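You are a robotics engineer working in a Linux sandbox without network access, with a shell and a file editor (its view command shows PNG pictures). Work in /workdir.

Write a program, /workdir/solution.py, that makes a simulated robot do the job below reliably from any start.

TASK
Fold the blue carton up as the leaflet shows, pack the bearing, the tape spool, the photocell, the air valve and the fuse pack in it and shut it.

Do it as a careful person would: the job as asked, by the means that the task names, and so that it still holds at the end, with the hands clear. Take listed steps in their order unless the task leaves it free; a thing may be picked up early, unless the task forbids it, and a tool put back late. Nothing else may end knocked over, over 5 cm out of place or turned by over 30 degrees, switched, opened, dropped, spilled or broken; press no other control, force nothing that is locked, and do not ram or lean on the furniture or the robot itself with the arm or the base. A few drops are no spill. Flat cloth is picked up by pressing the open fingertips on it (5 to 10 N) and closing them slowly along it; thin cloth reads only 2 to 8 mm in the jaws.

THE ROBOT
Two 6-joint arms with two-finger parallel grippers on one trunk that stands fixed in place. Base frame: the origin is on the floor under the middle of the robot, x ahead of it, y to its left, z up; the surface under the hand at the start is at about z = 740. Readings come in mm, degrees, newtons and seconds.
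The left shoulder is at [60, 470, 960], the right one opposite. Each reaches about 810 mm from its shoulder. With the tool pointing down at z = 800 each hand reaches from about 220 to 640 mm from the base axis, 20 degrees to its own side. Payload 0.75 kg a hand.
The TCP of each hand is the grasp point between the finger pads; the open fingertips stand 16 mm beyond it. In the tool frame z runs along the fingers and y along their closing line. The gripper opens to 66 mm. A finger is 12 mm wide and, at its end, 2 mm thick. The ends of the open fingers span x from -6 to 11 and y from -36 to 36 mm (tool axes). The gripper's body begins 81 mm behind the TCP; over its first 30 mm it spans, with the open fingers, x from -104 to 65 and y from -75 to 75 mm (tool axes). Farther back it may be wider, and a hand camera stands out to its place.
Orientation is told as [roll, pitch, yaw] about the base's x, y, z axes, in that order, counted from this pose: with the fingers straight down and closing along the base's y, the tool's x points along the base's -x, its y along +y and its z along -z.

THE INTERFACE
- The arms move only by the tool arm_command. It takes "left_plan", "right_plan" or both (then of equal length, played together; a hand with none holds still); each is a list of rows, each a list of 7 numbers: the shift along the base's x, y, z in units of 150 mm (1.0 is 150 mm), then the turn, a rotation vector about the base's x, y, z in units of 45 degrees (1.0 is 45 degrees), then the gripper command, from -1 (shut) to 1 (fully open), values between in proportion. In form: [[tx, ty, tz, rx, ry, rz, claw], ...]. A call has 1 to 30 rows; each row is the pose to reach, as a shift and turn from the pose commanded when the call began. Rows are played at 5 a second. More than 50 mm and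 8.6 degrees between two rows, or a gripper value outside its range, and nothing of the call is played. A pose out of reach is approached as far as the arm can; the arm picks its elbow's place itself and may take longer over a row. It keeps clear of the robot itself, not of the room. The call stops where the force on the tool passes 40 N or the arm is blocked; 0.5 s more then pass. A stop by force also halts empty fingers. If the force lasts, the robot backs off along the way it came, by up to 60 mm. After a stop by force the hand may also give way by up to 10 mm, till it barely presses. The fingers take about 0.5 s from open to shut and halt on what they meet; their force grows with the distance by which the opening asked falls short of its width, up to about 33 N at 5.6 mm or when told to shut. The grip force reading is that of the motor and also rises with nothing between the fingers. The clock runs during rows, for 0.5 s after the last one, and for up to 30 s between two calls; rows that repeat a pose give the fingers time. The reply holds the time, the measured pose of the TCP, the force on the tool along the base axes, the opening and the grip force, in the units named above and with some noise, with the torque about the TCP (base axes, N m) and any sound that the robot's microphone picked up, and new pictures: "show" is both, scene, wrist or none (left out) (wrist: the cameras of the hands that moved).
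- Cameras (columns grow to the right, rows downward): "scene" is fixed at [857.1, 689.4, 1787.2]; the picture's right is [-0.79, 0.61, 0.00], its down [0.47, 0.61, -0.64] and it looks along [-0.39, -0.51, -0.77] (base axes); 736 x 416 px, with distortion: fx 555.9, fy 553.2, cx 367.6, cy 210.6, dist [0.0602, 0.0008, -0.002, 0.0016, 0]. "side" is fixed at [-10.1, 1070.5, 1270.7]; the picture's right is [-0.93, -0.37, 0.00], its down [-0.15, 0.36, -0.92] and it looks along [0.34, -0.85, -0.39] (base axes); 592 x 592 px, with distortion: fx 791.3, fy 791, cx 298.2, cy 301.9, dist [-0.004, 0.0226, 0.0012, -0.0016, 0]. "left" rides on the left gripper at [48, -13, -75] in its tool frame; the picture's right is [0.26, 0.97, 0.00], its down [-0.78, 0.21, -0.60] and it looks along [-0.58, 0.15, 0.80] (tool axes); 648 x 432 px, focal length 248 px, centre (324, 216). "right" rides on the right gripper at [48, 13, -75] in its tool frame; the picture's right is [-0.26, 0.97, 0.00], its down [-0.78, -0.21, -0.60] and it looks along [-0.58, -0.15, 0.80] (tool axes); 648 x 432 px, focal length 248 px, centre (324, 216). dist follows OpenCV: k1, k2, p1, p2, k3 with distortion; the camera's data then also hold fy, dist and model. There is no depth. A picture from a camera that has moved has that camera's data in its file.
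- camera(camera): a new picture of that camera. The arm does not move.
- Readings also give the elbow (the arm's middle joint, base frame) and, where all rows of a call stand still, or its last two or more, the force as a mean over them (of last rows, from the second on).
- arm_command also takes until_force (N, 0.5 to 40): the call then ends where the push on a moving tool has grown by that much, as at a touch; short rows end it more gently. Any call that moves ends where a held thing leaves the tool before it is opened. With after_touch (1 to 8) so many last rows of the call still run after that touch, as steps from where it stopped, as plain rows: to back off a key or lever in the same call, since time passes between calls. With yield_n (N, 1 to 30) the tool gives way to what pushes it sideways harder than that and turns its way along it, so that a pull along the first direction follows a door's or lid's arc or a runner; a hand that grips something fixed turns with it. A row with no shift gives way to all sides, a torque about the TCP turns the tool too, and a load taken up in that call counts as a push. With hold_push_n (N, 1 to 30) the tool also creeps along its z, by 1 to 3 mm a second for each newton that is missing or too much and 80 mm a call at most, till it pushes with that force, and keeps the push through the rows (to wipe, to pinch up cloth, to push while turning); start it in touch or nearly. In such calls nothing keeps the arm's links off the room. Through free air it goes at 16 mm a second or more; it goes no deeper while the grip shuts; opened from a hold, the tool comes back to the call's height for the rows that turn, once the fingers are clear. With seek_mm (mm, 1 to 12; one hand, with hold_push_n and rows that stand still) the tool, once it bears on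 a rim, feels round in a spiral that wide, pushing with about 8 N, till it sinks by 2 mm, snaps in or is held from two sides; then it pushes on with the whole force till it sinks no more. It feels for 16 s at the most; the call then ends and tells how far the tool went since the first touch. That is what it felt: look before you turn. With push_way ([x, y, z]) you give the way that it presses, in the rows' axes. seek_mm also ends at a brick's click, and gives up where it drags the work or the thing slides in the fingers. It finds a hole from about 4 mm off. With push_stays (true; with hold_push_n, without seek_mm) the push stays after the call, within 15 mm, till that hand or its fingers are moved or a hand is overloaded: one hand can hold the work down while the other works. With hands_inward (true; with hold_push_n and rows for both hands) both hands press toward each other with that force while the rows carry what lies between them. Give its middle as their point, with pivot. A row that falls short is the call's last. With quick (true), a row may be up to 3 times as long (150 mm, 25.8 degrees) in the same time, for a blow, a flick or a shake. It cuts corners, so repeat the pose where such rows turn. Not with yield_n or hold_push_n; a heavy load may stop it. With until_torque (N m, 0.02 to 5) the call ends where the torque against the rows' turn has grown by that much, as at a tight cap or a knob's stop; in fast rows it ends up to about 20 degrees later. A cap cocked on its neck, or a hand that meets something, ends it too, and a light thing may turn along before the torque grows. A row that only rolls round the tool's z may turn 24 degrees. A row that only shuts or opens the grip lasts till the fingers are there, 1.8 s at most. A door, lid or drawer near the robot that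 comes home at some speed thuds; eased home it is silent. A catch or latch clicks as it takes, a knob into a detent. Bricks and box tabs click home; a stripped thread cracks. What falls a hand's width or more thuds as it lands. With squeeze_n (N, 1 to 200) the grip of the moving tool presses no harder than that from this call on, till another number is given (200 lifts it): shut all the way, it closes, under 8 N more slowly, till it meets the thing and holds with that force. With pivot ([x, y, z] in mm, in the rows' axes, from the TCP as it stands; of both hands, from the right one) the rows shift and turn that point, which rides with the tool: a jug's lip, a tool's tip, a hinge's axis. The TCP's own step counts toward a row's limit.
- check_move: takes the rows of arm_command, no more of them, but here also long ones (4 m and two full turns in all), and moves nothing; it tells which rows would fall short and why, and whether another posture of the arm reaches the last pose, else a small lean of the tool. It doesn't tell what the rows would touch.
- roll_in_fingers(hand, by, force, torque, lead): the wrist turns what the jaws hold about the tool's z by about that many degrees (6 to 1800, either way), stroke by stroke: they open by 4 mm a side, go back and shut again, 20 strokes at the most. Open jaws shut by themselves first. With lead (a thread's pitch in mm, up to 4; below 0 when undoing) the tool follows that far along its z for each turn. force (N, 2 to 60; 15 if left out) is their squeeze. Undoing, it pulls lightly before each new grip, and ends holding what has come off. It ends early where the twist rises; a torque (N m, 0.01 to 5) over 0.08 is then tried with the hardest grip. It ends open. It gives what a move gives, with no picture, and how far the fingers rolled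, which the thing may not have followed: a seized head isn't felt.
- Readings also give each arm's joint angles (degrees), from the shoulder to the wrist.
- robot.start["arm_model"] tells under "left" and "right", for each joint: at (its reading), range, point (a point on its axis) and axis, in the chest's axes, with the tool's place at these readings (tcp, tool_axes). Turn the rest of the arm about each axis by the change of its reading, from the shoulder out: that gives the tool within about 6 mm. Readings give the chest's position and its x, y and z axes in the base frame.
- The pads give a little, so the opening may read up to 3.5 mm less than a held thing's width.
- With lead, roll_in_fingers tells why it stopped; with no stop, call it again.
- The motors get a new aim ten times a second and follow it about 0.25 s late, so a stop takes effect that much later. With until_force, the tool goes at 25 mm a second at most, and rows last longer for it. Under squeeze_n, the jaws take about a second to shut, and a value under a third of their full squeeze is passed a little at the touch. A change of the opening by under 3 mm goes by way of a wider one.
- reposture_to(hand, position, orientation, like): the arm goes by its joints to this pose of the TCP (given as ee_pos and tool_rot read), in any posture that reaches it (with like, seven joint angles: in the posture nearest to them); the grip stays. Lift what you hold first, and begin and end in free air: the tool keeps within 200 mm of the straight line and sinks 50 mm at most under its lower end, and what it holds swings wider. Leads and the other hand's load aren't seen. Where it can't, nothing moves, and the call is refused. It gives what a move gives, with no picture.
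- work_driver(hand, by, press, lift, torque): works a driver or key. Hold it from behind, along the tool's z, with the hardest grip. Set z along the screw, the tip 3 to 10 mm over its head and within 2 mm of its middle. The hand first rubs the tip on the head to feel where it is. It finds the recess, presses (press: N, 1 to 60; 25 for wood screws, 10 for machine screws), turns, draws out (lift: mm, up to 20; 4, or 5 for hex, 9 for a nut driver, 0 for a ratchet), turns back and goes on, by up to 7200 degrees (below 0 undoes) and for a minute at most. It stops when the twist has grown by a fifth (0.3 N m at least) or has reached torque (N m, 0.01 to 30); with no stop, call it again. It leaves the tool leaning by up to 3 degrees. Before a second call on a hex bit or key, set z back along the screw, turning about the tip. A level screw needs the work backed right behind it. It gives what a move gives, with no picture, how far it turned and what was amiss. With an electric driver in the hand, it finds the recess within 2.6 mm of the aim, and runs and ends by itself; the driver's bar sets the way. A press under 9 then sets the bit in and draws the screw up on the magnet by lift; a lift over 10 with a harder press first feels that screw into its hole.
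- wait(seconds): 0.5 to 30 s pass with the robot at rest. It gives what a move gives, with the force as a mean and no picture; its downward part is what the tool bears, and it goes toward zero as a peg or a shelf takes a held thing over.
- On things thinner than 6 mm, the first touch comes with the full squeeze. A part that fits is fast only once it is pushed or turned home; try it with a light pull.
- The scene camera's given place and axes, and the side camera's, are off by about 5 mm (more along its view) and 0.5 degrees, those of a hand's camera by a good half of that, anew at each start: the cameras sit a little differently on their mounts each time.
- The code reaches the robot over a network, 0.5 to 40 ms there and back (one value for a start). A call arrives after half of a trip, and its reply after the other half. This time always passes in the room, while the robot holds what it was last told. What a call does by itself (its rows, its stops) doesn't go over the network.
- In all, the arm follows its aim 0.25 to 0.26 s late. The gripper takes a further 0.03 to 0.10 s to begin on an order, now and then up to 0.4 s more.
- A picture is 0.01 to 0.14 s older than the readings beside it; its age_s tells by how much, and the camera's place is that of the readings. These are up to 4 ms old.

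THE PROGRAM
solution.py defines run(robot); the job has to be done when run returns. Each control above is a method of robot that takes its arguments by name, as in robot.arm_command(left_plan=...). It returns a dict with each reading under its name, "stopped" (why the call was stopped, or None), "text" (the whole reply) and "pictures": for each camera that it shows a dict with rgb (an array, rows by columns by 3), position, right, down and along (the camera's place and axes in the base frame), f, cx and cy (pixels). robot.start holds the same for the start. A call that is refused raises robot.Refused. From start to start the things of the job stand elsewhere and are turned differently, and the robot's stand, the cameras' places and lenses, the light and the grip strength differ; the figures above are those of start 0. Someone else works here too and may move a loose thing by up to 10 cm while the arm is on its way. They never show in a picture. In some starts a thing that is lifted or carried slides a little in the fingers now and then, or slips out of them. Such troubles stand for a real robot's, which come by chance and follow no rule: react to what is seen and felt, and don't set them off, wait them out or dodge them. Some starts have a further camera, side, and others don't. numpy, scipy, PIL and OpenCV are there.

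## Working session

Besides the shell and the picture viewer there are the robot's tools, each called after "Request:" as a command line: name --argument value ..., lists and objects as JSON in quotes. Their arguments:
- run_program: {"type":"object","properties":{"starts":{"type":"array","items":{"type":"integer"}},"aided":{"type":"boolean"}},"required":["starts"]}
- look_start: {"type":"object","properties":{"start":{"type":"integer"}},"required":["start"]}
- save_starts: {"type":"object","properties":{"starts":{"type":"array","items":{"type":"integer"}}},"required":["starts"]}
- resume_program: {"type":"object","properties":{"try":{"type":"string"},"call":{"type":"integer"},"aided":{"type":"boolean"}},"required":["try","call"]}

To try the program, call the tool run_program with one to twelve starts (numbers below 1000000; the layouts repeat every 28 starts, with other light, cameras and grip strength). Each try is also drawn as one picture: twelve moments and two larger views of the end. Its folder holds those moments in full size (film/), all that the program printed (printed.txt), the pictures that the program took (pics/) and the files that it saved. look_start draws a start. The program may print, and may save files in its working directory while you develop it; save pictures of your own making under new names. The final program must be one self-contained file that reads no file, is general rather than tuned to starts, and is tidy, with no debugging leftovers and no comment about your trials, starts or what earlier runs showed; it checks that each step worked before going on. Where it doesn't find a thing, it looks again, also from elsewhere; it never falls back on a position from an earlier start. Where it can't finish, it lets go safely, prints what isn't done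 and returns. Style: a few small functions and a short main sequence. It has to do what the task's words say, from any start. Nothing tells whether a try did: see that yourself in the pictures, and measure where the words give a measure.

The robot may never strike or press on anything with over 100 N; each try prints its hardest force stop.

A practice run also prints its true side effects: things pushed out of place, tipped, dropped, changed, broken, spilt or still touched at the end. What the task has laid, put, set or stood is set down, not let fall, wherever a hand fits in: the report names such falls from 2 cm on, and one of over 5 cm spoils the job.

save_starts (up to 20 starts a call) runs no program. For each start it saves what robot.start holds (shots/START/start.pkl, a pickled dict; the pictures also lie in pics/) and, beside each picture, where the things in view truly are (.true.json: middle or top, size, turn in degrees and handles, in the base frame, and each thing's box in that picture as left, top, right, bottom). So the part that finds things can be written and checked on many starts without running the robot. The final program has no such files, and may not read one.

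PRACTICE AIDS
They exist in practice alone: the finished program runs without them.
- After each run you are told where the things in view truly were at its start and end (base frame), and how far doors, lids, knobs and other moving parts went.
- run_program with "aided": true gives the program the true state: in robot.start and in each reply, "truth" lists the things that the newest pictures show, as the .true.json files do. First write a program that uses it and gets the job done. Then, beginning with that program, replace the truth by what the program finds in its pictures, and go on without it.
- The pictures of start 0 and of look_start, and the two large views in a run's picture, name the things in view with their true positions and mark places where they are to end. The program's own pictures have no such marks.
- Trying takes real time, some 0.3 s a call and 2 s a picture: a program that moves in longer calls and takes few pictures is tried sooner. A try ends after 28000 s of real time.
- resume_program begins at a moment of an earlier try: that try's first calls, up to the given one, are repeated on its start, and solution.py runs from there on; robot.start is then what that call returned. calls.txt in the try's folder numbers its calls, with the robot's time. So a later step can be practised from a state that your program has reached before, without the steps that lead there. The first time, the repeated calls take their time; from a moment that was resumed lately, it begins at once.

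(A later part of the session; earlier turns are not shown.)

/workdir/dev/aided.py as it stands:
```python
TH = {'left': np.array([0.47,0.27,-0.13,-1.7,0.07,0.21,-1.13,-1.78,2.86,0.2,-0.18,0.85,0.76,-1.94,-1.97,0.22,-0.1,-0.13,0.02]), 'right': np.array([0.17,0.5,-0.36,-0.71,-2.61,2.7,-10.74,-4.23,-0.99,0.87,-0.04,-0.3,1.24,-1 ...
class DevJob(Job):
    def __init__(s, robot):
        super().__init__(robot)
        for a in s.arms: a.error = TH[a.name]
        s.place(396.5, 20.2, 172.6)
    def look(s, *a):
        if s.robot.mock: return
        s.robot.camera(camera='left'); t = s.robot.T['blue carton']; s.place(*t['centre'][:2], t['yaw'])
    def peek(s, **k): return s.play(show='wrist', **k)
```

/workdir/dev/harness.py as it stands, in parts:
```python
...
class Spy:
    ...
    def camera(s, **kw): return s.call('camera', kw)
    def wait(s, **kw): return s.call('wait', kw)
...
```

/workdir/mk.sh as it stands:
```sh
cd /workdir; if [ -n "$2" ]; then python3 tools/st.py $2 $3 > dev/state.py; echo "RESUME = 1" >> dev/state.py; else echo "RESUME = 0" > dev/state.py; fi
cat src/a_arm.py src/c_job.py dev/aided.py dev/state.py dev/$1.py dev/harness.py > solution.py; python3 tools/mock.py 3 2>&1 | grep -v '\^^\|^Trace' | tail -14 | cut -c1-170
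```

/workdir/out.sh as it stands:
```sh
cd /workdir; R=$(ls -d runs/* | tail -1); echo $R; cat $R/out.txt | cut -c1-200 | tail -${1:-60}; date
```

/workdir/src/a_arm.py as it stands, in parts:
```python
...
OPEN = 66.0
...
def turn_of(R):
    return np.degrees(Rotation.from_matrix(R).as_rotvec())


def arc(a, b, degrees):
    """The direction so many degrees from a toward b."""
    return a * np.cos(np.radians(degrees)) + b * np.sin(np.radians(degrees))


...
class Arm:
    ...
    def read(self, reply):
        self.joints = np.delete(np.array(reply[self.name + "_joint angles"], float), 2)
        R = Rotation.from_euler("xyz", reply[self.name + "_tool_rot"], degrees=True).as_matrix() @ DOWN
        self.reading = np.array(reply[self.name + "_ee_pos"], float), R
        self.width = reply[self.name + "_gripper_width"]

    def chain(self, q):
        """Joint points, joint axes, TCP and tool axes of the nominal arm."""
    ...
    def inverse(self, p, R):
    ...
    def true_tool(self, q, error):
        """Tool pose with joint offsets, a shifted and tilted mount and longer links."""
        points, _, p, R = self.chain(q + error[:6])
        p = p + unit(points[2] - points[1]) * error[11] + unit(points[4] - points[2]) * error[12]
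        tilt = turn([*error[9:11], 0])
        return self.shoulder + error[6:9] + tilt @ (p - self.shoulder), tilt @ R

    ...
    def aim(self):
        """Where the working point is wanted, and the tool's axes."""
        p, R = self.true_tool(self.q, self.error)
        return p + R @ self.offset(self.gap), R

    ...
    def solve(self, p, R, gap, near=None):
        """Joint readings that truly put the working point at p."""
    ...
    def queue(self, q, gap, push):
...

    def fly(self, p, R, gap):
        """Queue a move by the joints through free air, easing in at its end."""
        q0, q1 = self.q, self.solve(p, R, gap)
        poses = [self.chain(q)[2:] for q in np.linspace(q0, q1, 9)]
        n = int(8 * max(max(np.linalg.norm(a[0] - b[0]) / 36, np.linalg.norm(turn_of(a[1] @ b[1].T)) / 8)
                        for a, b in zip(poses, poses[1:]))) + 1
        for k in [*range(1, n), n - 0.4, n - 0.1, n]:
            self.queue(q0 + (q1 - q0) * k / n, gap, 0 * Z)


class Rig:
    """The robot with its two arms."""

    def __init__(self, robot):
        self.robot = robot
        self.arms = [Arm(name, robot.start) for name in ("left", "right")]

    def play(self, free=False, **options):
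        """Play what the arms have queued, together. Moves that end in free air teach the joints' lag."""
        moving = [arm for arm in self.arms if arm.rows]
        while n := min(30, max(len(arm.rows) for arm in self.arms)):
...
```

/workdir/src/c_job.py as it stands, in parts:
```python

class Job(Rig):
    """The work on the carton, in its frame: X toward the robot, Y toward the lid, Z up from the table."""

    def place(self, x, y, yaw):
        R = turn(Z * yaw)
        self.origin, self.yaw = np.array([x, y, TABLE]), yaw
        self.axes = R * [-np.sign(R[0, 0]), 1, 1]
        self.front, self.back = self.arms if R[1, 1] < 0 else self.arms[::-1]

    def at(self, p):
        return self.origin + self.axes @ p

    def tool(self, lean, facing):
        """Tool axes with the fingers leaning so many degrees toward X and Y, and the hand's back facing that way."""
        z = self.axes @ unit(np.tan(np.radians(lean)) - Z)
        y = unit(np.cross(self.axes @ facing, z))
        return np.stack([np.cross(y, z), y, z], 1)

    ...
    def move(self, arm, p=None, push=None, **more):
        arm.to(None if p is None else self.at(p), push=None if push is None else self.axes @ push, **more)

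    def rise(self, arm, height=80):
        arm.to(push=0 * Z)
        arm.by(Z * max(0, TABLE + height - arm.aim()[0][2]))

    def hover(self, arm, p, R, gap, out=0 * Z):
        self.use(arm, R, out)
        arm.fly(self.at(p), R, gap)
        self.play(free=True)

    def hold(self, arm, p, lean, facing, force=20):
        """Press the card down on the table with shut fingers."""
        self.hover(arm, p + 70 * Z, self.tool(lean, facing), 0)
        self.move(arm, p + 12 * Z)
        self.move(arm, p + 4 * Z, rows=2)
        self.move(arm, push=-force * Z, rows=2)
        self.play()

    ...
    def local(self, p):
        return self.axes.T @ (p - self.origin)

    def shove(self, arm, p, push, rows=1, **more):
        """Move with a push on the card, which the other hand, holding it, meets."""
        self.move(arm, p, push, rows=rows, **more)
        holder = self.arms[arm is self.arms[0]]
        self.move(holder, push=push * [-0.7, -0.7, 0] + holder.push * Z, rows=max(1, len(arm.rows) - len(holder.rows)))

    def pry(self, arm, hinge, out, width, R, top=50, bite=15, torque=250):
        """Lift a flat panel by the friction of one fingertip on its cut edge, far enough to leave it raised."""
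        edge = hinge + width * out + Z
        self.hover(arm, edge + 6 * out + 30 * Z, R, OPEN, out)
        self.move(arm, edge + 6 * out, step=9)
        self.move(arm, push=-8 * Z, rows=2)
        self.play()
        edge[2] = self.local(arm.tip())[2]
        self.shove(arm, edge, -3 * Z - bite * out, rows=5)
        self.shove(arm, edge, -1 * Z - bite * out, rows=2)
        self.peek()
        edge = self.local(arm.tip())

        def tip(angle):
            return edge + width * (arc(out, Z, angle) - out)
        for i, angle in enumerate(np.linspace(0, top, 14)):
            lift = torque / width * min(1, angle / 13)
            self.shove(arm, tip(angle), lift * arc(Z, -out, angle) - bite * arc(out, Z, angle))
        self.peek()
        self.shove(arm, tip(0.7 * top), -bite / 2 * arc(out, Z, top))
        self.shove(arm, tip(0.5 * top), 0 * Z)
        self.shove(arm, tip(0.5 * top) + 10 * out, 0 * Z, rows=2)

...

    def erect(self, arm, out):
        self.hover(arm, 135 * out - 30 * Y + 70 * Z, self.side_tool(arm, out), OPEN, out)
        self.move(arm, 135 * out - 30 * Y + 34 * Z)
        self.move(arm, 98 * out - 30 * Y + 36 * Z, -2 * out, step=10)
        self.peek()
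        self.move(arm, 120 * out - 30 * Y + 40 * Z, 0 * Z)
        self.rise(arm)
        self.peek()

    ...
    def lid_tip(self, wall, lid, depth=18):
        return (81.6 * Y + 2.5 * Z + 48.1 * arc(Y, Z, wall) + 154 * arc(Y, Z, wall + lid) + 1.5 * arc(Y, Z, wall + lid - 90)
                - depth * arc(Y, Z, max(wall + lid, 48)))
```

```bash
cd /workdir; sh out.sh 90
```

```text
runs/036_start3
76 look rs=90
77 hover r 1,331,99 e 1,1,-1 F -7,-4,-2 w66/0
78 hover l -1,-77,74 e -1,1,-1 F 7,-7,1 w30/0
79 main l 1,-79,23 e 1,-1,-2 F 3,-4,2 w8/33
80 main l -0,-77,102 e -0,1,2 F -0,1,-4 w30/0
81 look [391, 76, 742, -180, 0]
82 hover l -1,205,70 e -1,-0,-0 F 6,-10,3 w0/26
83 hold l -0,207,2 e -0,2,-2 F -1,-1,21 w0/25
84 hover r 137,249,32 e -0,-1,1 F -2,0,2 w66/0
85 pry r 140,251,-1 e 2,1,-2 F 3,4,11 w66/0
86 pry r 130,253,-1 e -2,3,0 F 17,9,12 w66/0 l -0,206,2 e -0,1,-2 F -8,-5,22 w0/26
87 pry r 94,267,28 e -22,14,-1 F -0,1,-5 w66/0 l -0,208,2 e -0,3,-2 F -7,-2,21 w0/26 [389, 75, 742, -179, 0] rlw=8
88 sweep r 60,255,8 e  F 4,2,4 w30/0 l -1,208,2 e  F 1,-2,20 w0/26
89 sweep r 61,254,1 e 3,4,-3 F 6,7,15 w31/1 l -1,208,2 e -1,3,-2 F 1,-1,20 w0/26
90 sweep r 61,253,1 e 3,3,-3 F 5,5,12 w30/1
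91 sweep r 100,251,66 e 1,1,-1 F -4,-2,-5 w30/0 l -1,208,2 e -1,3,-2 F 2,-5,21 w0/26
92 hover r -137,251,30 e 1,1,-1 F 9,2,2 w66/0
93 pry r -137,252,-1 e 0,2,-2 F 8,4,12 w65/0
94 pry r -134,253,-1 e -2,3,0 F -23,-1,-5 w66/0 l -0,208,2 e -0,3,-2 F 9,3,21 w0/26
95 pry r -119,254,31 e 1,1,2 F -19,-1,6 w66/0 l -0,208,2 e -0,3,-2 F 8,0,19 w0/26 llw=50
96 sweep r -54,249,8 e  F -4,-2,5 w30/0 l -0,208,2 e  F 2,-1,22 w0/26 [390, 75, 742, -179, 0] llw=172
97 sweep r -55,249,7 e 3,-1,3 F 4,4,20 w28/0 l -0,208,2 e -0,3,-2 F -0,2,18 w0/25
98 sweep r -55,249,7 e 3,-1,3 F 4,5,20 w28/0
99 sweep r -99,250,67 e -0,-0,1 F 1,-1,-4 w30/0 l -0,208,2 e -0,3,-2 F 2,-2,20 w0/26 llw=97
101 hover r -40,328,31 e -0,-0,0 F -7,-3,-5 w66/0
102 pry r -38,328,-1 e 2,-1,-2 F -3,-0,12 w65/0
103 pry r -39,324,-1 e 1,2,-0 F 10,20,6 w66/1 l 2,207,2 e -0,3,-2 F -3,-7,21 w0/25 [389, 75, 742, -179, 0]
104 pry r -39,306,34 e -0,-5,4 F 2,11,4 w66/1 l 2,207,2 e -0,3,-2 F -2,-6,20 w0/26 lf=60
105 sweep r -37,248,9 e  F 5,4,5 w30/0 l 2,207,2 e  F 3,-3,19 w0/26 lf=169
106 sweep r -38,248,7 e 2,-1,3 F 11,8,20 w31/0 l 2,207,2 e -1,3,-2 F 1,-1,19 w0/26 lf=172
107 sweep r -38,248,7 e 2,-1,3 F 9,6,19 w31/0
108 sweep r -40,289,68 e 0,-1,1 F -4,-1,-4 w30/0 l 2,207,2 e -0,3,-2 F 3,-3,21 w0/26 lf=95
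109 hover l -1,-10,70 e -1,0,0 F -6,6,-4 w0/26
110 hold l 1,-13,4 e 1,-3,-0 F 5,-6,30 w0/26
111 look [390, 74, 741, -179, 0]
113 hover r -0,289,32 e -0,-1,1 F -6,-4,-4 w66/0
114 pry r 2,290,-1 e 2,-0,-2 F 4,1,12 w65/0
115 pry r 1,285,-1 e 1,0,-0 F 5,12,8 w66/2 l 1,-14,4 e 1,-3,-0 F 6,-13,26 w0/26
116 pry r 2,251,107 e 0,-4,0 F -2,3,-4 w66/1 l 1,-14,4 e 1,-3,-0 F 5,-10,28 w0/26 l=25
117 main r -1,290,17 e -1,-0,2 F 3,2,3 w66/0 l 1,-13,4 e 1,-2,-0 F 6,-6,32 w0/26 [390, 73, 741, -179, 0] l=3
118 main r 5,62,187 e 5,-3,1 F 8,7,-1 w66/0 l 1,-13,4 e 1,-2,-0 F 6,-9,27 w0/26 [391, 73, 741, -179, 0] l=7
clock 258.9
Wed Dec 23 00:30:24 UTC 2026
```

```bash
cd /workdir; python3 - <<'E'
s=open('src/c_job.py').read()
a=s.index('    def pry(');b=s.index('    def erect(')
s=s[:a]+'''    def fold(self, arm, hinge, out, width, R, top, press=0, torque=220):
        """Fold a panel up with one fingertip, which bites on its cut edge and then rolls round it."""
        edge = hinge + width * out + Z
        self.hover(arm, edge + 6 * out + 30 * Z, R, OPEN, out)
        self.move(arm, edge + 6 * out, step=10)
        self.move(arm, push=-8 * Z, rows=2)
        self.play()
        edge[2] = self.local(arm.tip())[2]
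        self.shove(arm, edge, -3 * Z - BITE * out, rows=5)
        self.shove(arm, edge, -1 * Z - BITE * out, rows=2)
        self.play()
        slack = self.local(arm.tip()) - edge

        def tip(angle):
            return (edge + slack * max(0, 1 - angle / 90) + width * (arc(out, Z, angle) - out)
                    + np.interp(angle, [50, 90], [0, 1]) * (1.5 * arc(out, Z, angle - 90) - 4 * arc(out, Z, angle)))
        for angle in [*range(0, 24, 4), *np.linspace(24, top, (top - 24) // 7 + 1)]:
            turning = torque / width * min(1, angle / 13) + np.interp(angle, [130, 150, 165], [0, 0.7 * press, press])
            biting = np.interp(angle, [45, 85, 110], [BITE, -2, 0])
            self.shove(arm, tip(angle), turning * arc(Z, -out, min(angle, 155)) - biting * arc(out, Z, angle),
                       gap=np.interp(angle, [50, 100], [OPEN, 30]))
        self.peek()
        self.shove(arm, tip(0.8 * top), -biting / 2 * arc(out, Z, top))
        for angle in np.linspace(0.65 * top, 0.5 * top, 2):
            self.shove(arm, tip(angle), 0 * Z)
        self.move(arm, tip(0.5 * top) + 10 * out + (30 * Z if top > 90 else 0))
        self.peek()

'''+s[b:]
s=s.replace("\n\nclass Job","\n\nBITE = 15\nclass Job")
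open('src/c_job.py','w').write(s)
E
cat > dev/f6.py <<'E'
def main(j):
    F, B = j.front, j.back
    j.hover(B, 140*X+250*Y+70*Z, j.tool(-8*X-42*Y, -Y), OPEN, X)
    for top in (45, 175): j.fold(B, 92*X+250*Y, X, 39.4, j.tool(-8*X-42*Y, -Y), top)
    j.rise(F, 120)
    j.hold(F, -10*Y, 20*Y-10*X, -X, 17)
    j.look()
    R = j.tool(-15*Y+8*X, -X)
    j.hover(B, 292*Y+70*Z, R, OPEN, Y)
    j.fold(B, 129.7*Y, Y, 155, R, 45)
    j.shove(B, j.lid_tip(0, 18)+25*Y+20*Z, 0*Z, R=j.tool(-42*Y, -X)); j.shove(B, j.lid_tip(0, 14)+20*Y, 0*Z); j.peek()
    for w in np.linspace(0, 90, 14):
        j.shove(B, j.lid_tip(w, min(30, 14+w)), 1.5*arc(Z,-Y,w+25)-np.interp(w,[10,40],[5,0])*arc(Y,Z,w+15), rows=3 if w == 0 else 1, step=30)
    j.peek()
    j.robot.camera(camera='side')
    for w in np.linspace(90, 35, 8):
        j.shove(B, j.lid_tip(w, 14+(w-35)/4), 0*Z, step=30)
    j.peek()
    j.robot.camera(camera='side')
E
sh mk.sh f6 036 108
```

```text
ok 132 calls 53 s
((109, 'hands'), (0, (6, 0)))
```

Request:
resume_program --try "036_start3" --call 108 --aided true

```text
start 3: the program ran to its end; ended at 276 s after 17 calls; force stops 1, the hardest at 40 N; side effects: kit box inner is still touched; picture: runs/037_start3/film.png
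truly, at the start (base frame, mm): blue carton middle [396.0, 20.0, 741.0], turned 173.0 degrees; bearing middle [374.0, 360.0, 749.0], turned -137.0 degrees; blue carton inside top [396.0, 19.0, 743.0], turned 173.0 degrees; tape spool middle [529.0, 282.0, 749.0], turned 66.0 degrees; photocell middle [266.0, 235.0, 749.0], turned -103.0 degrees; air valve middle [468.0, -368.0, 750.0], turned -5.0 degrees; fuse pack middle [299.0, -407.0, 749.0], turned -82.0 degrees; blue carton right front ear middle [291.0, 142.0, 741.0], turned to -0.0 degrees (shut 90.0, open 0.0); blue carton front wall middle [410.0, 125.0, 741.0], turned to -0.0 degrees (shut 90.0, open 0.0); blue carton wall top middle [414.0, 152.0, 741.0], turned to -0.0 degrees (shut 90.0, open 0.0); blue carton inner wall middle [417.0, 179.0, 741.0], turned to 0.0 degrees (shut 90.0, open 0.0); blue carton right side middle [277.0, 36.0, 741.0], turned to 0.0 degrees (shut 90.0, open 0.0); blue carton right lid wing middle [260.0, -173.0, 741.0], turned to 0.0 degrees (shut 90.0, open 0.0); blue carton lid middle [370.0, -184.0, 741.0], turned to 0.0 degrees (shut 90.0, open 0.0); blue carton back wall middle [383.0, -85.0, 741.0], turned to -0.0 degrees (shut 90.0, open 0.0); blue carton right back ear middle [263.0, -68.0, 741.0], turned to 0.0 degrees (shut 90.0, open 0.0)
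truly, at the end (base frame, mm): blue carton middle [359.0, 49.0, 741.0], turned -175.0 degrees; bearing middle [374.0, 360.0, 749.0], turned -137.0 degrees; blue carton inside top [359.0, 48.0, 743.0], turned -175.0 degrees; tape spool middle [529.0, 282.0, 749.0], turned 66.0 degrees; photocell middle [266.0, 235.0, 749.0], turned -103.0 degrees; air valve middle [468.0, -368.0, 750.0], turned -5.0 degrees; fuse pack middle [299.0, -407.0, 749.0], turned -82.0 degrees; blue carton lid middle [377.0, -156.0, 741.0], turned to -0.0 degrees (shut 90.0, open 0.0); blue carton inner wall middle [352.0, 124.0, 767.0], turned to 99.8 degrees (shut 90.0, open 0.0); blue carton left side middle [455.0, 58.0, 766.0], turned to 89.5 degrees (shut 90.0, open 0.0); blue carton front wall middle [351.0, 131.0, 766.0], turned to 89.5 degrees (shut 90.0, open 0.0); blue carton lid flap middle [383.0, -226.0, 760.0], turned to 109.4 degrees (shut 90.0, open 0.0); blue carton wall top middle [352.0, 128.0, 790.0], turned to 79.2 degrees (shut 90.0, open 0.0); blue carton left lid wing middle [467.0, -151.0, 760.0], turned to 96.4 degrees (shut 90.0, open 0.0); blue carton back wall middle [368.0, -56.0, 742.0], turned to 0.0 degrees (shut 90.0, open 0.0); blue carton right lid wing middle [267.0, -169.0, 744.0], turned to 7.1 degrees (shut 90.0, open 0.0)
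truly, parts that move: blue carton right front ear turns from 90 (shut) to 0 (open) degrees: -0 at the start, -0 to 89.6 on the way, 89.6 at the end; blue carton front wall turns from 90 (shut) to 0 (open) degrees: -0 at the start, -0 to 89.7 on the way, 89.5 at the end; blue carton wall top turns from 90 (shut) to 0 (open) degrees: -0 at the start, -0 to 79.5 on the way, 79.2 at the end; blue carton inner wall turns from 90 (shut) to 0 (open) degrees: 0 at the start, 0 to 100.9 on the way, 99.8 at the end; blue carton right side turns from 90 (shut) to 0 (open) degrees: 0 at the start, 0 to 89.8 on the way, 89.7 at the end; blue carton right lid wing turns from 90 (shut) to 0 (open) degrees: 0 at the start, 0 to 8.9 on the way, 7.1 at the end; blue carton lid turns from 90 (shut) to 0 (open) degrees: 0 at the start, -0.1 to 0.1 on the way, -0 at the end; blue carton back wall turns from 90 (shut) to 0 (open) degrees: -0 at the start, -0.2 to 0.3 on the way, 0 at the end
```

```bash
cd /workdir; sh out.sh 90
```

```text
runs/037_start3
109 hover r 140,250,70 e 0,0,-0 F -6,-4,-4 w66/0
110 hover r 138,250,31 e 1,-0,0 F 3,2,3 w66/0
111 fold r 136,250,1 e -1,-0,0 F 5,5,14 w66/0
112 fold r 120,256,2 e -12,6,1 F 12,2,0 w66/2 l 53,230,2 e 50,26,-2 F -1,2,20 w0/25
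113 fold r 89,266,31 e -25,13,2 F 1,0,-5 w66/0 l 48,228,2 e 45,24,-2 F -1,-1,20 w0/26 [355, 54, 742, 179, 0] lf=87
114 fold r 128,254,16 e -1,-0,-1 F -5,-3,-5 w66/0 l 47,227,2 e 45,24,-2 F 12,-6,22 w0/25
115 hover r 136,250,31 e -1,-0,0 F -5,-3,-6 w66/0
116 fold r 138,251,2 e 1,1,1 F 5,5,14 w66/0
117 fold r 109,260,3 e -23,10,1 F 4,0,-0 w66/1 l 47,228,2 e 45,24,-2 F 1,-5,23 w0/26
118 fold r 55,254,4 e -2,4,-2 F 4,3,5 w30/0 l 42,226,2 e 40,22,-2 F 0,5,22 w0/26 [351, 56, 742, -178, 0] lf=77
119 fold r 103,249,68 e -1,-1,0 F -5,-3,-5 w30/0 l 42,225,2 e 39,21,-2 F 8,-2,20 w0/26
120 hover l -1,-10,71 e -1,0,1 F -5,6,-4 w0/26
121 hold l -1,-10,4 e -1,-0,0 F 1,-2,22 w0/27
122 look [362, 65, 741, -175, 0]
123 hover r 2,292,69 e 2,0,-1 F 6,4,0 w66/0
124 hover r -0,289,40 e -0,-2,9 F 4,3,23 w66/0
125 fold r 3,257,19 e 3,-34,18 F -2,-2,-5 w66/0
125    !! stops so far: 1, the hardest at 40 N
125    !! stopped in row 5 (left hand): the force on the tool passed its limit at 40 N (the readings are from after the stop); the commanded pose is now the measured one
Traceback (most recent call last):
  File "solution.py", line 452, in run
    try: main(job)
         ~~~~^^^^^
  File "solution.py", line 397, in main
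    j.fold(B, 129.7*Y, Y, 155, R, 45)
    ~~~~~~^^^^^^^^^^^^^^^^^^^^^^^^^^^
  File "solution.py", line 292, in fold
    self.play()
    ~~~~~~~~~^^
  File "solution.py", line 195, in play
    raise Failed("the arm was stopped")
<run_path>.Failed: the arm was stopped

clock 275.9
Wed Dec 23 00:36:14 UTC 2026
```

```bash
cd /workdir; python3 - <<'E'
s=open('src/c_job.py').read()
s=s.replace("[-0.7, -0.7, 0]","[-0.5, -0.5, 0]")
s=s.replace("""        arm.fly(self.at(p), R, gap)
        self.play(free=True)
""","""        detour = min(1, np.linalg.norm((self.at(p) - arm.aim()[0])[:2]) / 150 + np.linalg.norm(turn_of(R @ arm.aim()[1].T)) / 90)
        arm.fly(self.at(p), R, gap, detour * (50 * arm.side * Y + 40 * Z))
        self.play(free=True)
""")
open('src/c_job.py','w').write(s)
s=open('src/a_arm.py').read()
a=s.index('    def fly(');b=s.index('\n\nclass Rig')
s=s[:a]+'''    def fly(self, p, R, gap, bulge=0 * Z):
        """Queue a move by the joints through free air, bowed out by bulge and easing in at its end."""
        q0, q1 = self.q, self.solve(p, R, gap)
        p, R = self.true_tool((q0 + q1) / 2, self.error)
        bow = (self.inverse(p + bulge, R)[0] - self.inverse(p, R)[0]) * [1, 1, 1, 0, 0, 0]

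        def joints(k):
            return q0 + (q1 - q0) * k + 4 * k * (1 - k) * bow
        poses = [self.chain(joints(k))[2:] for k in np.linspace(0, 1, 9)]
        n = int(8 * max(max(np.linalg.norm(a[0] - b[0]) / 42, np.linalg.norm(turn_of(a[1] @ b[1].T)) / 8)
                        for a, b in zip(poses, poses[1:]))) + 1
        for k in [*range(1, n), n - 0.4, n - 0.1, n]:
            self.queue(joints(k / n), gap, 0 * Z)
'''+s[b:]
open('src/a_arm.py','w').write(s)
E
sh mk.sh f6 036 108
```

```text
ok 132 calls 53 s
```

Request:
resume_program --try "036_start3" --call 108 --aided true

```text
start 3: the program ran to its end; ended at 290 s after 25 calls; force stops 0; side effects: kit box is still touched; kit box lid is still touched; picture: runs/038_start3/film.png
truly, at the start (base frame, mm): blue carton middle [396.0, 20.0, 741.0], turned 173.0 degrees; bearing middle [374.0, 360.0, 749.0], turned -137.0 degrees; blue carton inside top [396.0, 19.0, 743.0], turned 173.0 degrees; tape spool middle [529.0, 282.0, 749.0], turned 66.0 degrees; photocell middle [266.0, 235.0, 749.0], turned -103.0 degrees; air valve middle [468.0, -368.0, 750.0], turned -5.0 degrees; fuse pack middle [299.0, -407.0, 749.0], turned -82.0 degrees; blue carton right front ear middle [291.0, 142.0, 741.0], turned to -0.0 degrees (shut 90.0, open 0.0); blue carton front wall middle [410.0, 125.0, 741.0], turned to -0.0 degrees (shut 90.0, open 0.0); blue carton wall top middle [414.0, 152.0, 741.0], turned to -0.0 degrees (shut 90.0, open 0.0); blue carton inner wall middle [417.0, 179.0, 741.0], turned to 0.0 degrees (shut 90.0, open 0.0); blue carton right side middle [277.0, 36.0, 741.0], turned to 0.0 degrees (shut 90.0, open 0.0); blue carton right lid wing middle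 [260.0, -173.0, 741.0], turned to 0.0 degrees (shut 90.0, open 0.0); blue carton lid middle [370.0, -184.0, 741.0], turned to 0.0 degrees (shut 90.0, open 0.0); blue carton back wall middle [383.0, -85.0, 741.0], turned to -0.0 degrees (shut 90.0, open 0.0); blue carton right back ear middle [263.0, -68.0, 741.0], turned to 0.0 degrees (shut 90.0, open 0.0)
truly, at the end (base frame, mm): blue carton middle [389.0, 75.0, 741.0], turned -179.0 degrees; bearing middle [374.0, 360.0, 749.0], turned -137.0 degrees; blue carton inside top [389.0, 73.0, 743.0], turned -179.0 degrees; tape spool middle [529.0, 282.0, 749.0], turned 66.0 degrees; photocell middle [266.0, 235.0, 749.0], turned -103.0 degrees; air valve middle [468.0, -368.0, 750.0], turned -5.0 degrees; fuse pack middle [299.0, -407.0, 749.0], turned -82.0 degrees; blue carton lid flap middle [393.0, -126.0, 898.0], turned to 95.4 degrees (shut 90.0, open 0.0); blue carton inner wall middle [387.0, 149.0, 767.0], turned to 99.9 degrees (shut 90.0, open 0.0); blue carton front wall middle [387.0, 157.0, 766.0], turned to 89.5 degrees (shut 90.0, open 0.0); blue carton wall top middle [387.0, 153.0, 790.0], turned to 79.1 degrees (shut 90.0, open 0.0); blue carton lid middle [393.0, -95.0, 827.0], turned to 19.4 degrees (shut 90.0, open 0.0); blue carton left front ear middle [455.0, 155.0, 766.0], turned to 89.6 degrees (shut 90.0, open 0.0); blue carton left side middle [486.0, 77.0, 766.0], turned to 89.4 degrees (shut 90.0, open 0.0); blue carton right side middle [292.0, 73.0, 766.0], turned to 89.7 degrees (shut 90.0, open 0.0); blue carton left back ear middle [460.0, -5.0, 766.0], turned to 84.4 degrees (shut 90.0, open 0.0)
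truly, parts that move: blue carton right front ear turns from 90 (shut) to 0 (open) degrees: -0 at the start, -0 to -0 on the way, -0 at the end; blue carton front wall turns from 90 (shut) to 0 (open) degrees: -0 at the start, -0 to 89.5 on the way, 89.5 at the end; blue carton wall top turns from 90 (shut) to 0 (open) degrees: -0 at the start, -0 to 79.1 on the way, 79.1 at the end; blue carton inner wall turns from 90 (shut) to 0 (open) degrees: 0 at the start, 0 to 100 on the way, 99.9 at the end; blue carton right side turns from 90 (shut) to 0 (open) degrees: 0 at the start, 0 to 89.8 on the way, 89.7 at the end; blue carton right lid wing turns from 90 (shut) to 0 (open) degrees: 0 at the start, 0 to 167.8 on the way, 87.2 at the end; blue carton lid turns from 90 (shut) to 0 (open) degrees: 0 at the start, -0.1 to 44.4 on the way, 19.4 at the end; blue carton back wall turns from 90 (shut) to 0 (open) degrees: -0 at the start, -0.1 to 80.9 on the way, 80.9 at the end
```

```bash
cd /workdir; sh out.sh 90
```

```text
runs/038_start3
109 hover r 140,250,70 e -0,0,0 F -2,0,3 w66/0
110 hover r 138,250,32 e 0,-0,1 F 3,2,3 w66/0
111 fold r 137,248,2 e -0,-2,1 F 4,-0,11 w66/0
112 fold r 131,251,1 e -0,1,-1 F 17,3,3 w66/2 l 2,207,2 e -1,3,-2 F -7,0,20 w0/25
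113 fold r 105,260,28 e -15,9,-1 F 4,-1,-7 w66/1 l 2,207,2 e -1,3,-1 F -3,-4,20 w0/26 rlw=72 lf=82
114 fold r 137,251,16 e -2,-0,0 F -5,-2,-5 w66/0 l 2,207,2 e -1,3,-2 F -1,-1,22 w0/26 [389, 75, 741, -179, 0] rlw=34
115 hover r 136,249,32 e -2,-1,1 F -3,-3,-6 w66/0
116 fold r 138,251,-1 e 0,1,-2 F 2,3,9 w66/0
117 fold r 116,255,2 e -15,5,3 F 9,1,4 w66/2 l 2,207,2 e -1,3,-2 F -3,-8,23 w0/26
118 fold r 59,248,9 e 2,-2,5 F 13,8,24 w32/3 l 2,207,2 e -1,3,-2 F -5,4,18 w0/26 [389, 75, 742, -179, 0] rlw=168 lf=80
119 fold r 105,249,64 e -0,-1,-1 F -5,-3,-6 w30/0 l 2,207,2 e -1,3,-2 F 4,-6,22 w0/26 rlw=87 lf=82
120 hover l 0,-10,70 e 0,0,-0 F -1,1,3 w0/26
121 hold l 0,-9,4 e 0,1,-0 F 0,-2,21 w0/26
122 look [389, 75, 741, -179, 0]
123 hover r 1,292,69 e 1,-0,-1 F 7,4,1 w66/0
124 hover r 0,286,40 e 0,-4,9 F 2,1,18 w66/0
125 fold r 1,292,-1 e 1,1,-2 F -5,-2,13 w66/0
126 fold r 3,285,-1 e 3,1,-0 F 11,22,6 w66/0 l -1,-9,4 e 0,1,-0 F 2,-10,23 w0/26
127 fold r 3,241,108 e 1,2,-1 F 2,12,5 w66/0 l -1,-9,4 e 0,1,-0 F -0,-6,22 w0/26 lf=96 l=44
128 fold r 3,284,59 e 1,1,0 F -8,-5,-2 w66/0 l -1,-9,4 e 0,1,-0 F 2,-3,22 w0/25 l=14
129 main r 3,289,24 e 3,1,-1 F 5,2,4 w66/0 l -1,-9,4 e -0,1,-0 F 2,-2,20 w0/26
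130 main r 2,14,168 e 2,-1,-1 F 8,10,-1 w66/0 l -1,-9,4 e -0,1,-0 F -0,-1,23 w0/25 l=43 bw=81 lbe=89
132 main r -1,211,134 e -1,0,2 F -8,-4,-1 w66/0 l -1,-9,4 e -0,1,-0 F -1,-1,23 w0/26 l=19 lbe=84
clock 289.8
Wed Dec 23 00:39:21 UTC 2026
```

```bash
cd /workdir; cat > dev/f7.py <<'E'
def main(j):
    F, B = j.front, j.back
    j.rise(F, 100); j.hover(F, -200*Y+70*Z, j.tool(45*Y, Y), OPEN)
    for w, l in [*np.linspace((35,14),(75,45),8), (80,60),(84,70),(85,76),(86,80),(88,84),(90,90),(90,92)]:
        j.move(B, j.lid_tip(w, l), 1*arc(Z,-Y,w+l), step=30)
        if w >= 75: j.peek(); j.look()
    j.move(B, push=-8*Z, rows=2); j.peek()
    j.rise(B, 120); j.peek(); j.look()
    j.robot.camera(camera='side')
E
sh mk.sh f7 038 133
```

```text
ok 145 calls 15 s
```

Request:
resume_program --try "038_start3" --call 133 --aided true

```text
start 3: the program ran to its end; ended at 297 s after 3 calls; force stops 0; side effects: kit box flap is still touched; picture: runs/039_start3/film.png
truly, at the start (base frame, mm): blue carton middle [396.0, 20.0, 741.0], turned 173.0 degrees; bearing middle [374.0, 360.0, 749.0], turned -137.0 degrees; blue carton inside top [396.0, 19.0, 743.0], turned 173.0 degrees; tape spool middle [529.0, 282.0, 749.0], turned 66.0 degrees; photocell middle [266.0, 235.0, 749.0], turned -103.0 degrees; air valve middle [468.0, -368.0, 750.0], turned -5.0 degrees; fuse pack middle [299.0, -407.0, 749.0], turned -82.0 degrees; blue carton right front ear middle [291.0, 142.0, 741.0], turned to -0.0 degrees (shut 90.0, open 0.0); blue carton front wall middle [410.0, 125.0, 741.0], turned to -0.0 degrees (shut 90.0, open 0.0); blue carton wall top middle [414.0, 152.0, 741.0], turned to -0.0 degrees (shut 90.0, open 0.0); blue carton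 inner wall middle [417.0, 179.0, 741.0], turned to 0.0 degrees (shut 90.0, open 0.0); blue carton right side middle [277.0, 36.0, 741.0], turned to 0.0 degrees (shut 90.0, open 0.0); blue carton right lid wing middle [260.0, -173.0, 741.0], turned to 0.0 degrees (shut 90.0, open 0.0); blue carton lid middle [370.0, -184.0, 741.0], turned to 0.0 degrees (shut 90.0, open 0.0); blue carton back wall middle [383.0, -85.0, 741.0], turned to -0.0 degrees (shut 90.0, open 0.0); blue carton right back ear middle [263.0, -68.0, 741.0], turned to 0.0 degrees (shut 90.0, open 0.0)
truly, at the end (base frame, mm): blue carton middle [390.0, 241.0, 741.0], turned 179.0 degrees; bearing middle [374.0, 360.0, 749.0], turned -137.0 degrees; blue carton inside top [390.0, 239.0, 743.0], turned 179.0 degrees; tape spool middle [529.0, 282.0, 749.0], turned 66.0 degrees; photocell middle [266.0, 235.0, 749.0], turned -103.0 degrees; air valve middle [468.0, -368.0, 750.0], turned -5.0 degrees; fuse pack middle [299.0, -407.0, 749.0], turned -82.0 degrees; blue carton lid flap middle [386.0, 45.0, 900.0], turned to 99.2 degrees (shut 90.0, open 0.0); blue carton wall top middle [392.0, 319.0, 790.0], turned to 79.1 degrees (shut 90.0, open 0.0); blue carton inner wall middle [391.0, 315.0, 767.0], turned to 99.9 degrees (shut 90.0, open 0.0); blue carton front wall middle [392.0, 322.0, 766.0], turned to 89.5 degrees (shut 90.0, open 0.0); blue carton lid middle [387.0, 73.0, 829.0], turned to 20.8 degrees (shut 90.0, open 0.0); blue carton right side middle [293.0, 242.0, 766.0], turned to 89.7 degrees (shut 90.0, open 0.0); blue carton left side middle [487.0, 239.0, 766.0], turned to 89.4 degrees (shut 90.0, open 0.0); blue carton right lid wing middle [294.0, 88.0, 843.0], turned to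 87.2 degrees (shut 90.0, open 0.0); blue carton left lid wing middle [477.0, 84.0, 843.0], turned to 96.4 degrees (shut 90.0, open 0.0)
truly, parts that move: blue carton right front ear turns from 90 (shut) to 0 (open) degrees: -0 at the start, -0 to -0 on the way, -0 at the end; blue carton front wall turns from 90 (shut) to 0 (open) degrees: -0 at the start, -0 to 89.5 on the way, 89.5 at the end; blue carton wall top turns from 90 (shut) to 0 (open) degrees: -0 at the start, -0 to 79.1 on the way, 79.1 at the end; blue carton inner wall turns from 90 (shut) to 0 (open) degrees: 0 at the start, 0 to 99.9 on the way, 99.9 at the end; blue carton right side turns from 90 (shut) to 0 (open) degrees: 0 at the start, 0 to 89.8 on the way, 89.7 at the end; blue carton right lid wing turns from 90 (shut) to 0 (open) degrees: 0 at the start, 0 to 167.8 on the way, 87.2 at the end; blue carton lid turns from 90 (shut) to 0 (open) degrees: 0 at the start, -0.1 to 44.4 on the way, 20.8 at the end; blue carton back wall turns from 90 (shut) to 0 (open) degrees: -0 at the start, -0.1 to 80.9 on the way, 32 at the end
```

```bash
cd /workdir; sh out.sh 90
```

```text
runs/039_start3
134 hover l -0,-200,71 e -0,-0,1 F -1,0,2 w66/0
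135 main r 4,24,167 e 4,-4,-0 F 7,9,-0 w66/0 [390, 240, 741, 179, 0] lf=99 l=21
136 look [390, 241, 741, 179, 0]
, in run
    try: main(job)
         ~~~~^^^^^
  File "solution.py", line 398, in main
    j.move(B, j.lid_tip(w, l), 1*arc(Z,-Y,w+l), step=30)
    ~~~~~~^^^^^^^^^^^^^^^^^^^^^^^^^^^^^^^^^^^^^^^^^^^^^^
  File "solution.py", line 238, in move
    arm.to(None if p is None else self.at(p), push=None if push is None else self.axes @ push, **more)
    ~~~~~~^^^^^^^^^^^^^^^^^^^^^^^^^^^^^^^^^^^^^^^^^^^^^^^^^^^^^^^^^^^^^^^^^^^^^^^^^^^^^^^^^^^^^^^^^^^^
  File "solution.py", line 158, in to
    self.queue(self.solve(p0 + (p - p0) * k, turn(spin * k) @ R0, g, self.q), g, push0 + (push - push0) * k)
               ~~~~~~~~~~^^^^^^^^^^^^^^^^^^^^^^^^^^^^^^^^^^^^^^^^^^^^^^^^^^^
  File "solution.py", line 111, in solve
    both = self.inverse(p1, R1) - self.error[:6]
           ~~~~~~~~~~~~^^^^^^^^
  File "solution.py", line 76, in inverse
    raise Failed("out of reach")
<run_path>.Failed: out of reach

clock 296.9
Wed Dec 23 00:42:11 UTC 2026
```

```bash
cd /workdir; sed -i 's/j.hover(F, -200\*Y+70\*Z, j.tool(45\*Y, Y), OPEN)/j.hold(F, -79*Y+48*Z-40*X, 45*Y-15*X, Y, 9)/; s/1\*arc(Z,-Y,w+l), step=30)/1*arc(Z,-Y,w+l), step=30)/' dev/f7.py; sh mk.sh f7 038 133
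```

```text
ok 146 calls 17 s
((138, 'hands'), (9, (6, 0))) ((139, 'hands'), (8, (6, 0))) ((140, 'hands'), (8, (6, 0))) ((141, 'hands'), (0, (1, 0)))
((142, 'hands'), (0, (1, 0))) ((143, 'hands'), (0, (1, 0))) ((144, 'hands'), (0, (1, 0))) ((145, 'hands'), (0, (1, 0)))
```

Request:
resume_program --try "038_start3" --call 133 --aided true

```text
start 3: the program ran to its end; ended at 307 s after 22 calls; force stops 0; side effects: kit box lid is still touched; picture: runs/040_start3/film.png
truly, at the start (base frame, mm): blue carton middle [396.0, 20.0, 741.0], turned 173.0 degrees; bearing middle [374.0, 360.0, 749.0], turned -137.0 degrees; blue carton inside top [396.0, 19.0, 743.0], turned 173.0 degrees; tape spool middle [529.0, 282.0, 749.0], turned 66.0 degrees; photocell middle [266.0, 235.0, 749.0], turned -103.0 degrees; air valve middle [468.0, -368.0, 750.0], turned -5.0 degrees; fuse pack middle [299.0, -407.0, 749.0], turned -82.0 degrees; blue carton right front ear middle [291.0, 142.0, 741.0], turned to -0.0 degrees (shut 90.0, open 0.0); blue carton front wall middle [410.0, 125.0, 741.0], turned to -0.0 degrees (shut 90.0, open 0.0); blue carton wall top middle [414.0, 152.0, 741.0], turned to -0.0 degrees (shut 90.0, open 0.0); blue carton inner wall middle [417.0, 179.0, 741.0], turned to 0.0 degrees (shut 90.0, open 0.0); blue carton right side middle [277.0, 36.0, 741.0], turned to 0.0 degrees (shut 90.0, open 0.0); blue carton right lid wing middle [260.0, -173.0, 741.0], turned to 0.0 degrees (shut 90.0, open 0.0); blue carton lid middle [370.0, -184.0, 741.0], turned to 0.0 degrees (shut 90.0, open 0.0); blue carton back wall middle [383.0, -85.0, 741.0], turned to -0.0 degrees (shut 90.0, open 0.0); blue carton right back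 ear middle [263.0, -68.0, 741.0], turned to 0.0 degrees (shut 90.0, open 0.0)
truly, at the end (base frame, mm): blue carton middle [387.0, 70.0, 741.0], turned -180.0 degrees; bearing middle [374.0, 360.0, 749.0], turned -137.0 degrees; tape spool middle [529.0, 282.0, 749.0], turned 66.0 degrees; photocell middle [266.0, 235.0, 749.0], turned -103.0 degrees; air valve middle [468.0, -368.0, 750.0], turned -5.0 degrees; fuse pack middle [299.0, -407.0, 749.0], turned -82.0 degrees; blue carton wall top middle [387.0, 149.0, 790.0], turned to 80.4 degrees (shut 90.0, open 0.0); blue carton lid flap middle [387.0, 136.0, 811.0], turned to 95.2 degrees (shut 90.0, open 0.0); blue carton front wall middle [387.0, 152.0, 766.0], turned to 89.5 degrees (shut 90.0, open 0.0); blue carton lid middle [387.0, 59.0, 810.0], turned to 78.6 degrees (shut 90.0, open 0.0); blue carton left lid wing middle [477.0, 67.0, 793.0], turned to 96.4 degrees (shut 90.0, open 0.0); blue carton left side middle [484.0, 71.0, 766.0], turned to 89.4 degrees (shut 90.0, open 0.0); blue carton right lid wing middle [294.0, 67.0, 793.0], turned to 87.7 degrees (shut 90.0, open 0.0); blue carton right side middle [290.0, 70.0, 766.0], turned to 89.7 degrees (shut 90.0, open 0.0); blue carton right back ear middle [317.0, -8.0, 766.0], turned to 89.7 degrees (shut 90.0, open 0.0); leaflet middle [709.0, -43.0, 873.0], turned -94.0 degrees
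truly, parts that move: blue carton right front ear turns from 90 (shut) to 0 (open) degrees: -0 at the start, -0 to -0 on the way, -0 at the end; blue carton front wall turns from 90 (shut) to 0 (open) degrees: -0 at the start, -0 to 90 on the way, 89.5 at the end; blue carton wall top turns from 90 (shut) to 0 (open) degrees: -0 at the start, -0 to 80.4 on the way, 80.4 at the end; blue carton inner wall turns from 90 (shut) to 0 (open) degrees: 0 at the start, 0 to 99.9 on the way, 98.6 at the end; blue carton right side turns from 90 (shut) to 0 (open) degrees: 0 at the start, 0 to 89.7 on the way, 89.7 at the end; blue carton right lid wing turns from 90 (shut) to 0 (open) degrees: 0 at the start, 0 to 87.7 on the way, 87.7 at the end; blue carton lid turns from 90 (shut) to 0 (open) degrees: 0 at the start, 0 to 85.1 on the way, 78.6 at the end; blue carton back wall turns from 90 (shut) to 0 (open) degrees: -0 at the start, -0 to 85.9 on the way, 85.9 at the end
```

```bash
cd /workdir; sh out.sh 90
```

```text
runs/040_start3
134 hover l -39,-80,117 e 1,-1,-1 F 1,-1,2 w0/26
135 hold l -40,-77,54 e -0,2,2 F -0,-1,13 w0/26
136 main r 2,25,167 e 2,-3,-0 F 8,9,-1 w66/0 [389, 75, 742, -179, 0] lf=95 l=38
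137 look lbe=89
138 main r 2,-13,139 e 2,-0,0 F 8,12,1 w66/0 l=48
140 main r 2,-34,110 e 2,1,-1 F 8,12,1 w66/0 l=64
142 main r 0,-42,100 e 0,0,4 F 9,11,3 w66/0 lf=99 iw=100 l=69
144 main r 0,-46,86 e 0,1,2 F 9,12,3 w66/0 [389, 75, 741, -179, 0] lf=102 l=75
146 main r -2,-50,75 e -2,1,4 F 10,16,6 w66/0 [389, 75, 742, -179, 0] l=80
147 look [389, 75, 741, -179, 0]
148 main r -6,-58,72 e -6,-3,20 F 9,16,14 w66/0 [392, 76, 749, -179, 6] lf=96 l=84
149 look [393, 76, 749, -179, 6]
150 main r -4,-60,66 e -4,-6,19 F 9,13,12 w66/0 [393, 77, 741, -179, 0] l=85
152 main r -4,-59,65 e -4,-6,18 F 3,4,18 w66/0 [393, 77, 742, -179, 0]
153 main r -3,-45,92 e -3,9,-28 F -8,-7,-14 w65/0 [387, 70, 741, -180, 0] l=79 bw=86
clock 306.8
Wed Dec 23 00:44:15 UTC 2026
```

```bash
cd /workdir; cat > dev/f7.py <<'E'
def main(j):
    F, B = j.front, j.back
    j.rise(F, 100); j.hold(F, -79*Y+48*Z-40*X, 45*Y-15*X, Y, 9)
    j.move(B, j.lid_tip(30, 12, -30)); j.play()
    tip = lambda w, l: 25*X+81.6*Y+2.5*Z+48.1*arc(Y,Z,w)+125*arc(Y,Z,w+l)+4*arc(Y,Z,w+l-90)
    j.hover(B, tip(30,12)+70*Y, j.tool(-55*Y-25*X, -Y), 0)
    for w, l in [*np.linspace((35,14),(75,45),8), (80,60),(84,70),(85,76),(86,80),(88,84),(90,90),(90,92)]:
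        j.move(B, tip(w, l), 1*arc(Z,-Y,w+l), step=30)
        if w >= 75: j.peek(); j.look()
    j.move(B, push=-8*Z, rows=2); j.peek()
    j.rise(B, 120); j.peek(); j.look()
    j.rise(F, 120); j.peek(); j.robot.wait(seconds=2)
    j.robot.camera(camera='side'); j.robot.camera(camera='scene')
E
sh mk.sh f7 038 133
```

```text
  File "/workdir/tools/mock.py", line 46, in <module>
    os.chdir('/workdir/tmp');open('out.txt','w');m=Mock(int(sys.argv[1]));runpy.run_path('/workdir/solution.py')['run'](m);print('ok',m.n,'calls',round(m.t),'s');[print(*
  File "/workdir/solution.py", line 452, in run
    try: main(job)
  File "/workdir/solution.py", line 399, in main
    j.hover(B, tip(30,12)+70*Y, j.tool(-55*Y-25*X, -Y), 0)
  File "/workdir/solution.py", line 247, in hover
    arm.fly(self.at(p), R, gap, detour * (50 * arm.side * Y + 40 * Z))
  File "/workdir/solution.py", line 165, in fly
    q0, q1 = self.q, self.solve(p, R, gap)
  File "/workdir/solution.py", line 116, in solve
    raise Failed("beyond a joint's range")
<run_path>.Failed: beyond a joint's range
```

```bash
cd /workdir; cat > dev/f7.py <<'E'
def main(j):
    F, B = j.front, j.back
    j.move(B, j.lid_tip(25, 12)); j.move(B, j.lid_tip(25, 12)+30*X); j.play()
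    j.rise(F, 100); j.hold(F, -80*Y+48*Z-50*X, 48*Y-5*X, Y, 9)
    tip = lambda w, l: 30*X+j.lid_tip(w, l)
    for w, l in [*np.linspace((35,14),(75,45),8), (84,70),(85,76),(86,80),(88,84),(90,90),(90,92)]:
        j.move(B, tip(w, l), 1*arc(Z,-Y,w+l), step=30)
        if w >= 80: j.peek(); j.look()
    j.move(B, push=-8*Z, rows=2); j.peek()
    j.rise(B, 120); j.peek(); j.look()
    j.rise(F, 120); j.peek(); j.robot.wait(seconds=2)
    j.robot.camera(camera='side'); j.robot.camera(camera='scene')
E
sh mk.sh f7 038 133
```

```text
ok 148 calls 19 s
```

Request:
resume_program --try "038_start3" --call 133 --aided true

```text
start 3: the program ran to its end; ended at 312 s after 22 calls; force stops 0; side effects: kit box lid is still touched; picture: runs/041_start3/film.png
truly, at the start (base frame, mm): blue carton middle [396.0, 20.0, 741.0], turned 173.0 degrees; bearing middle [374.0, 360.0, 749.0], turned -137.0 degrees; blue carton inside top [396.0, 19.0, 743.0], turned 173.0 degrees; tape spool middle [529.0, 282.0, 749.0], turned 66.0 degrees; photocell middle [266.0, 235.0, 749.0], turned -103.0 degrees; air valve middle [468.0, -368.0, 750.0], turned -5.0 degrees; fuse pack middle [299.0, -407.0, 749.0], turned -82.0 degrees; blue carton right front ear middle [291.0, 142.0, 741.0], turned to -0.0 degrees (shut 90.0, open 0.0); blue carton front wall middle [410.0, 125.0, 741.0], turned to -0.0 degrees (shut 90.0, open 0.0); blue carton wall top middle [414.0, 152.0, 741.0], turned to -0.0 degrees (shut 90.0, open 0.0); blue carton inner wall middle [417.0, 179.0, 741.0], turned to 0.0 degrees (shut 90.0, open 0.0); blue carton right side middle [277.0, 36.0, 741.0], turned to 0.0 degrees (shut 90.0, open 0.0); blue carton right lid wing middle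 [260.0, -173.0, 741.0], turned to 0.0 degrees (shut 90.0, open 0.0); blue carton lid middle [370.0, -184.0, 741.0], turned to 0.0 degrees (shut 90.0, open 0.0); blue carton back wall middle [383.0, -85.0, 741.0], turned to -0.0 degrees (shut 90.0, open 0.0); blue carton right back ear middle [263.0, -68.0, 741.0], turned to 0.0 degrees (shut 90.0, open 0.0)
truly, at the end (base frame, mm): blue carton middle [388.0, 76.0, 741.0], turned -179.0 degrees; bearing middle [374.0, 360.0, 749.0], turned -137.0 degrees; blue carton inside top [388.0, 74.0, 743.0], turned -179.0 degrees; tape spool middle [529.0, 282.0, 749.0], turned 66.0 degrees; photocell middle [266.0, 235.0, 749.0], turned -103.0 degrees; air valve middle [468.0, -368.0, 750.0], turned -5.0 degrees; fuse pack middle [299.0, -407.0, 749.0], turned -82.0 degrees; blue carton lid flap middle [387.0, 129.0, 848.0], turned to 95.1 degrees (shut 90.0, open 0.0); blue carton wall top middle [387.0, 154.0, 790.0], turned to 79.3 degrees (shut 90.0, open 0.0); blue carton lid middle [388.0, 55.0, 828.0], turned to 66.4 degrees (shut 90.0, open 0.0); blue carton left lid wing middle [478.0, 69.0, 813.0], turned to 96.4 degrees (shut 90.0, open 0.0); blue carton inner wall middle [387.0, 151.0, 767.0], turned to 99.7 degrees (shut 90.0, open 0.0); blue carton front wall middle [387.0, 158.0, 766.0], turned to 89.5 degrees (shut 90.0, open 0.0); blue carton right lid wing middle [295.0, 65.0, 813.0], turned to 87.5 degrees (shut 90.0, open 0.0); blue carton right front ear middle [319.0, 153.0, 766.0], turned to 89.6 degrees (shut 90.0, open 0.0); blue carton left side middle [485.0, 78.0, 766.0], turned to 89.4 degrees (shut 90.0, open 0.0)
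truly, parts that move: blue carton right front ear turns from 90 (shut) to 0 (open) degrees: -0 at the start, -0 to 89.6 on the way, 89.6 at the end; blue carton front wall turns from 90 (shut) to 0 (open) degrees: -0 at the start, -0 to 90.3 on the way, 89.5 at the end; blue carton wall top turns from 90 (shut) to 0 (open) degrees: -0 at the start, -0 to 79.3 on the way, 79.3 at the end; blue carton inner wall turns from 90 (shut) to 0 (open) degrees: 0 at the start, 0 to 99.9 on the way, 99.7 at the end; blue carton right side turns from 90 (shut) to 0 (open) degrees: 0 at the start, 0 to 89.7 on the way, 89.7 at the end; blue carton right lid wing turns from 90 (shut) to 0 (open) degrees: 0 at the start, 0 to 87.8 on the way, 87.5 at the end; blue carton lid turns from 90 (shut) to 0 (open) degrees: 0 at the start, 0 to 92 on the way, 66.4 at the end; blue carton back wall turns from 90 (shut) to 0 (open) degrees: -0 at the start, -0 to -0 on the way, -0 at the end
```

```bash
cd /workdir; sh out.sh 90
```

```text
runs/041_start3
134 main r 30,236,101 e 0,-1,-0 F -6,-4,-4 w66/0
135 hover l -51,-80,120 e -1,-0,2 F 6,-2,2 w0/26
136 hold l -52,-80,53 e -2,0,1 F -1,-1,13 w0/26
137 main r 30,-34,112 e -0,0,0 F 7,12,1 w66/0 [388, 75, 742, -179, 0] l=63
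138 look lbe=90
139 main r 28,-43,98 e -2,-1,2 F 2,7,6 w66/0 [388, 76, 743, -179, 1] l=70
140 look [388, 76, 744, -179, 2]
141 main r 29,-46,86 e -1,1,1 F 6,11,2 w66/0 [388, 76, 742, -179, 0] iw=100 l=76
143 main r 29,-49,71 e -1,2,0 F 8,13,4 w66/0 l=82
145 main r 28,-53,52 e -2,2,-1 F 7,10,3 w66/0 [388, 76, 741, -179, 0] l=90
147 main r 28,-54,48 e -2,1,0 F 8,12,4 w66/0 l=92
149 main r 28,-54,47 e -2,1,-0 F 0,3,13 w66/0
150 main r 28,-54,122 e -2,0,2 F -1,-0,-5 w66/0 lf=95 l=68
152 main l -53,-81,122 e -2,-2,2 F -0,0,-4 w0/26
154 main l=66
clock 311.6
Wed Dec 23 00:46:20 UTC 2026
```

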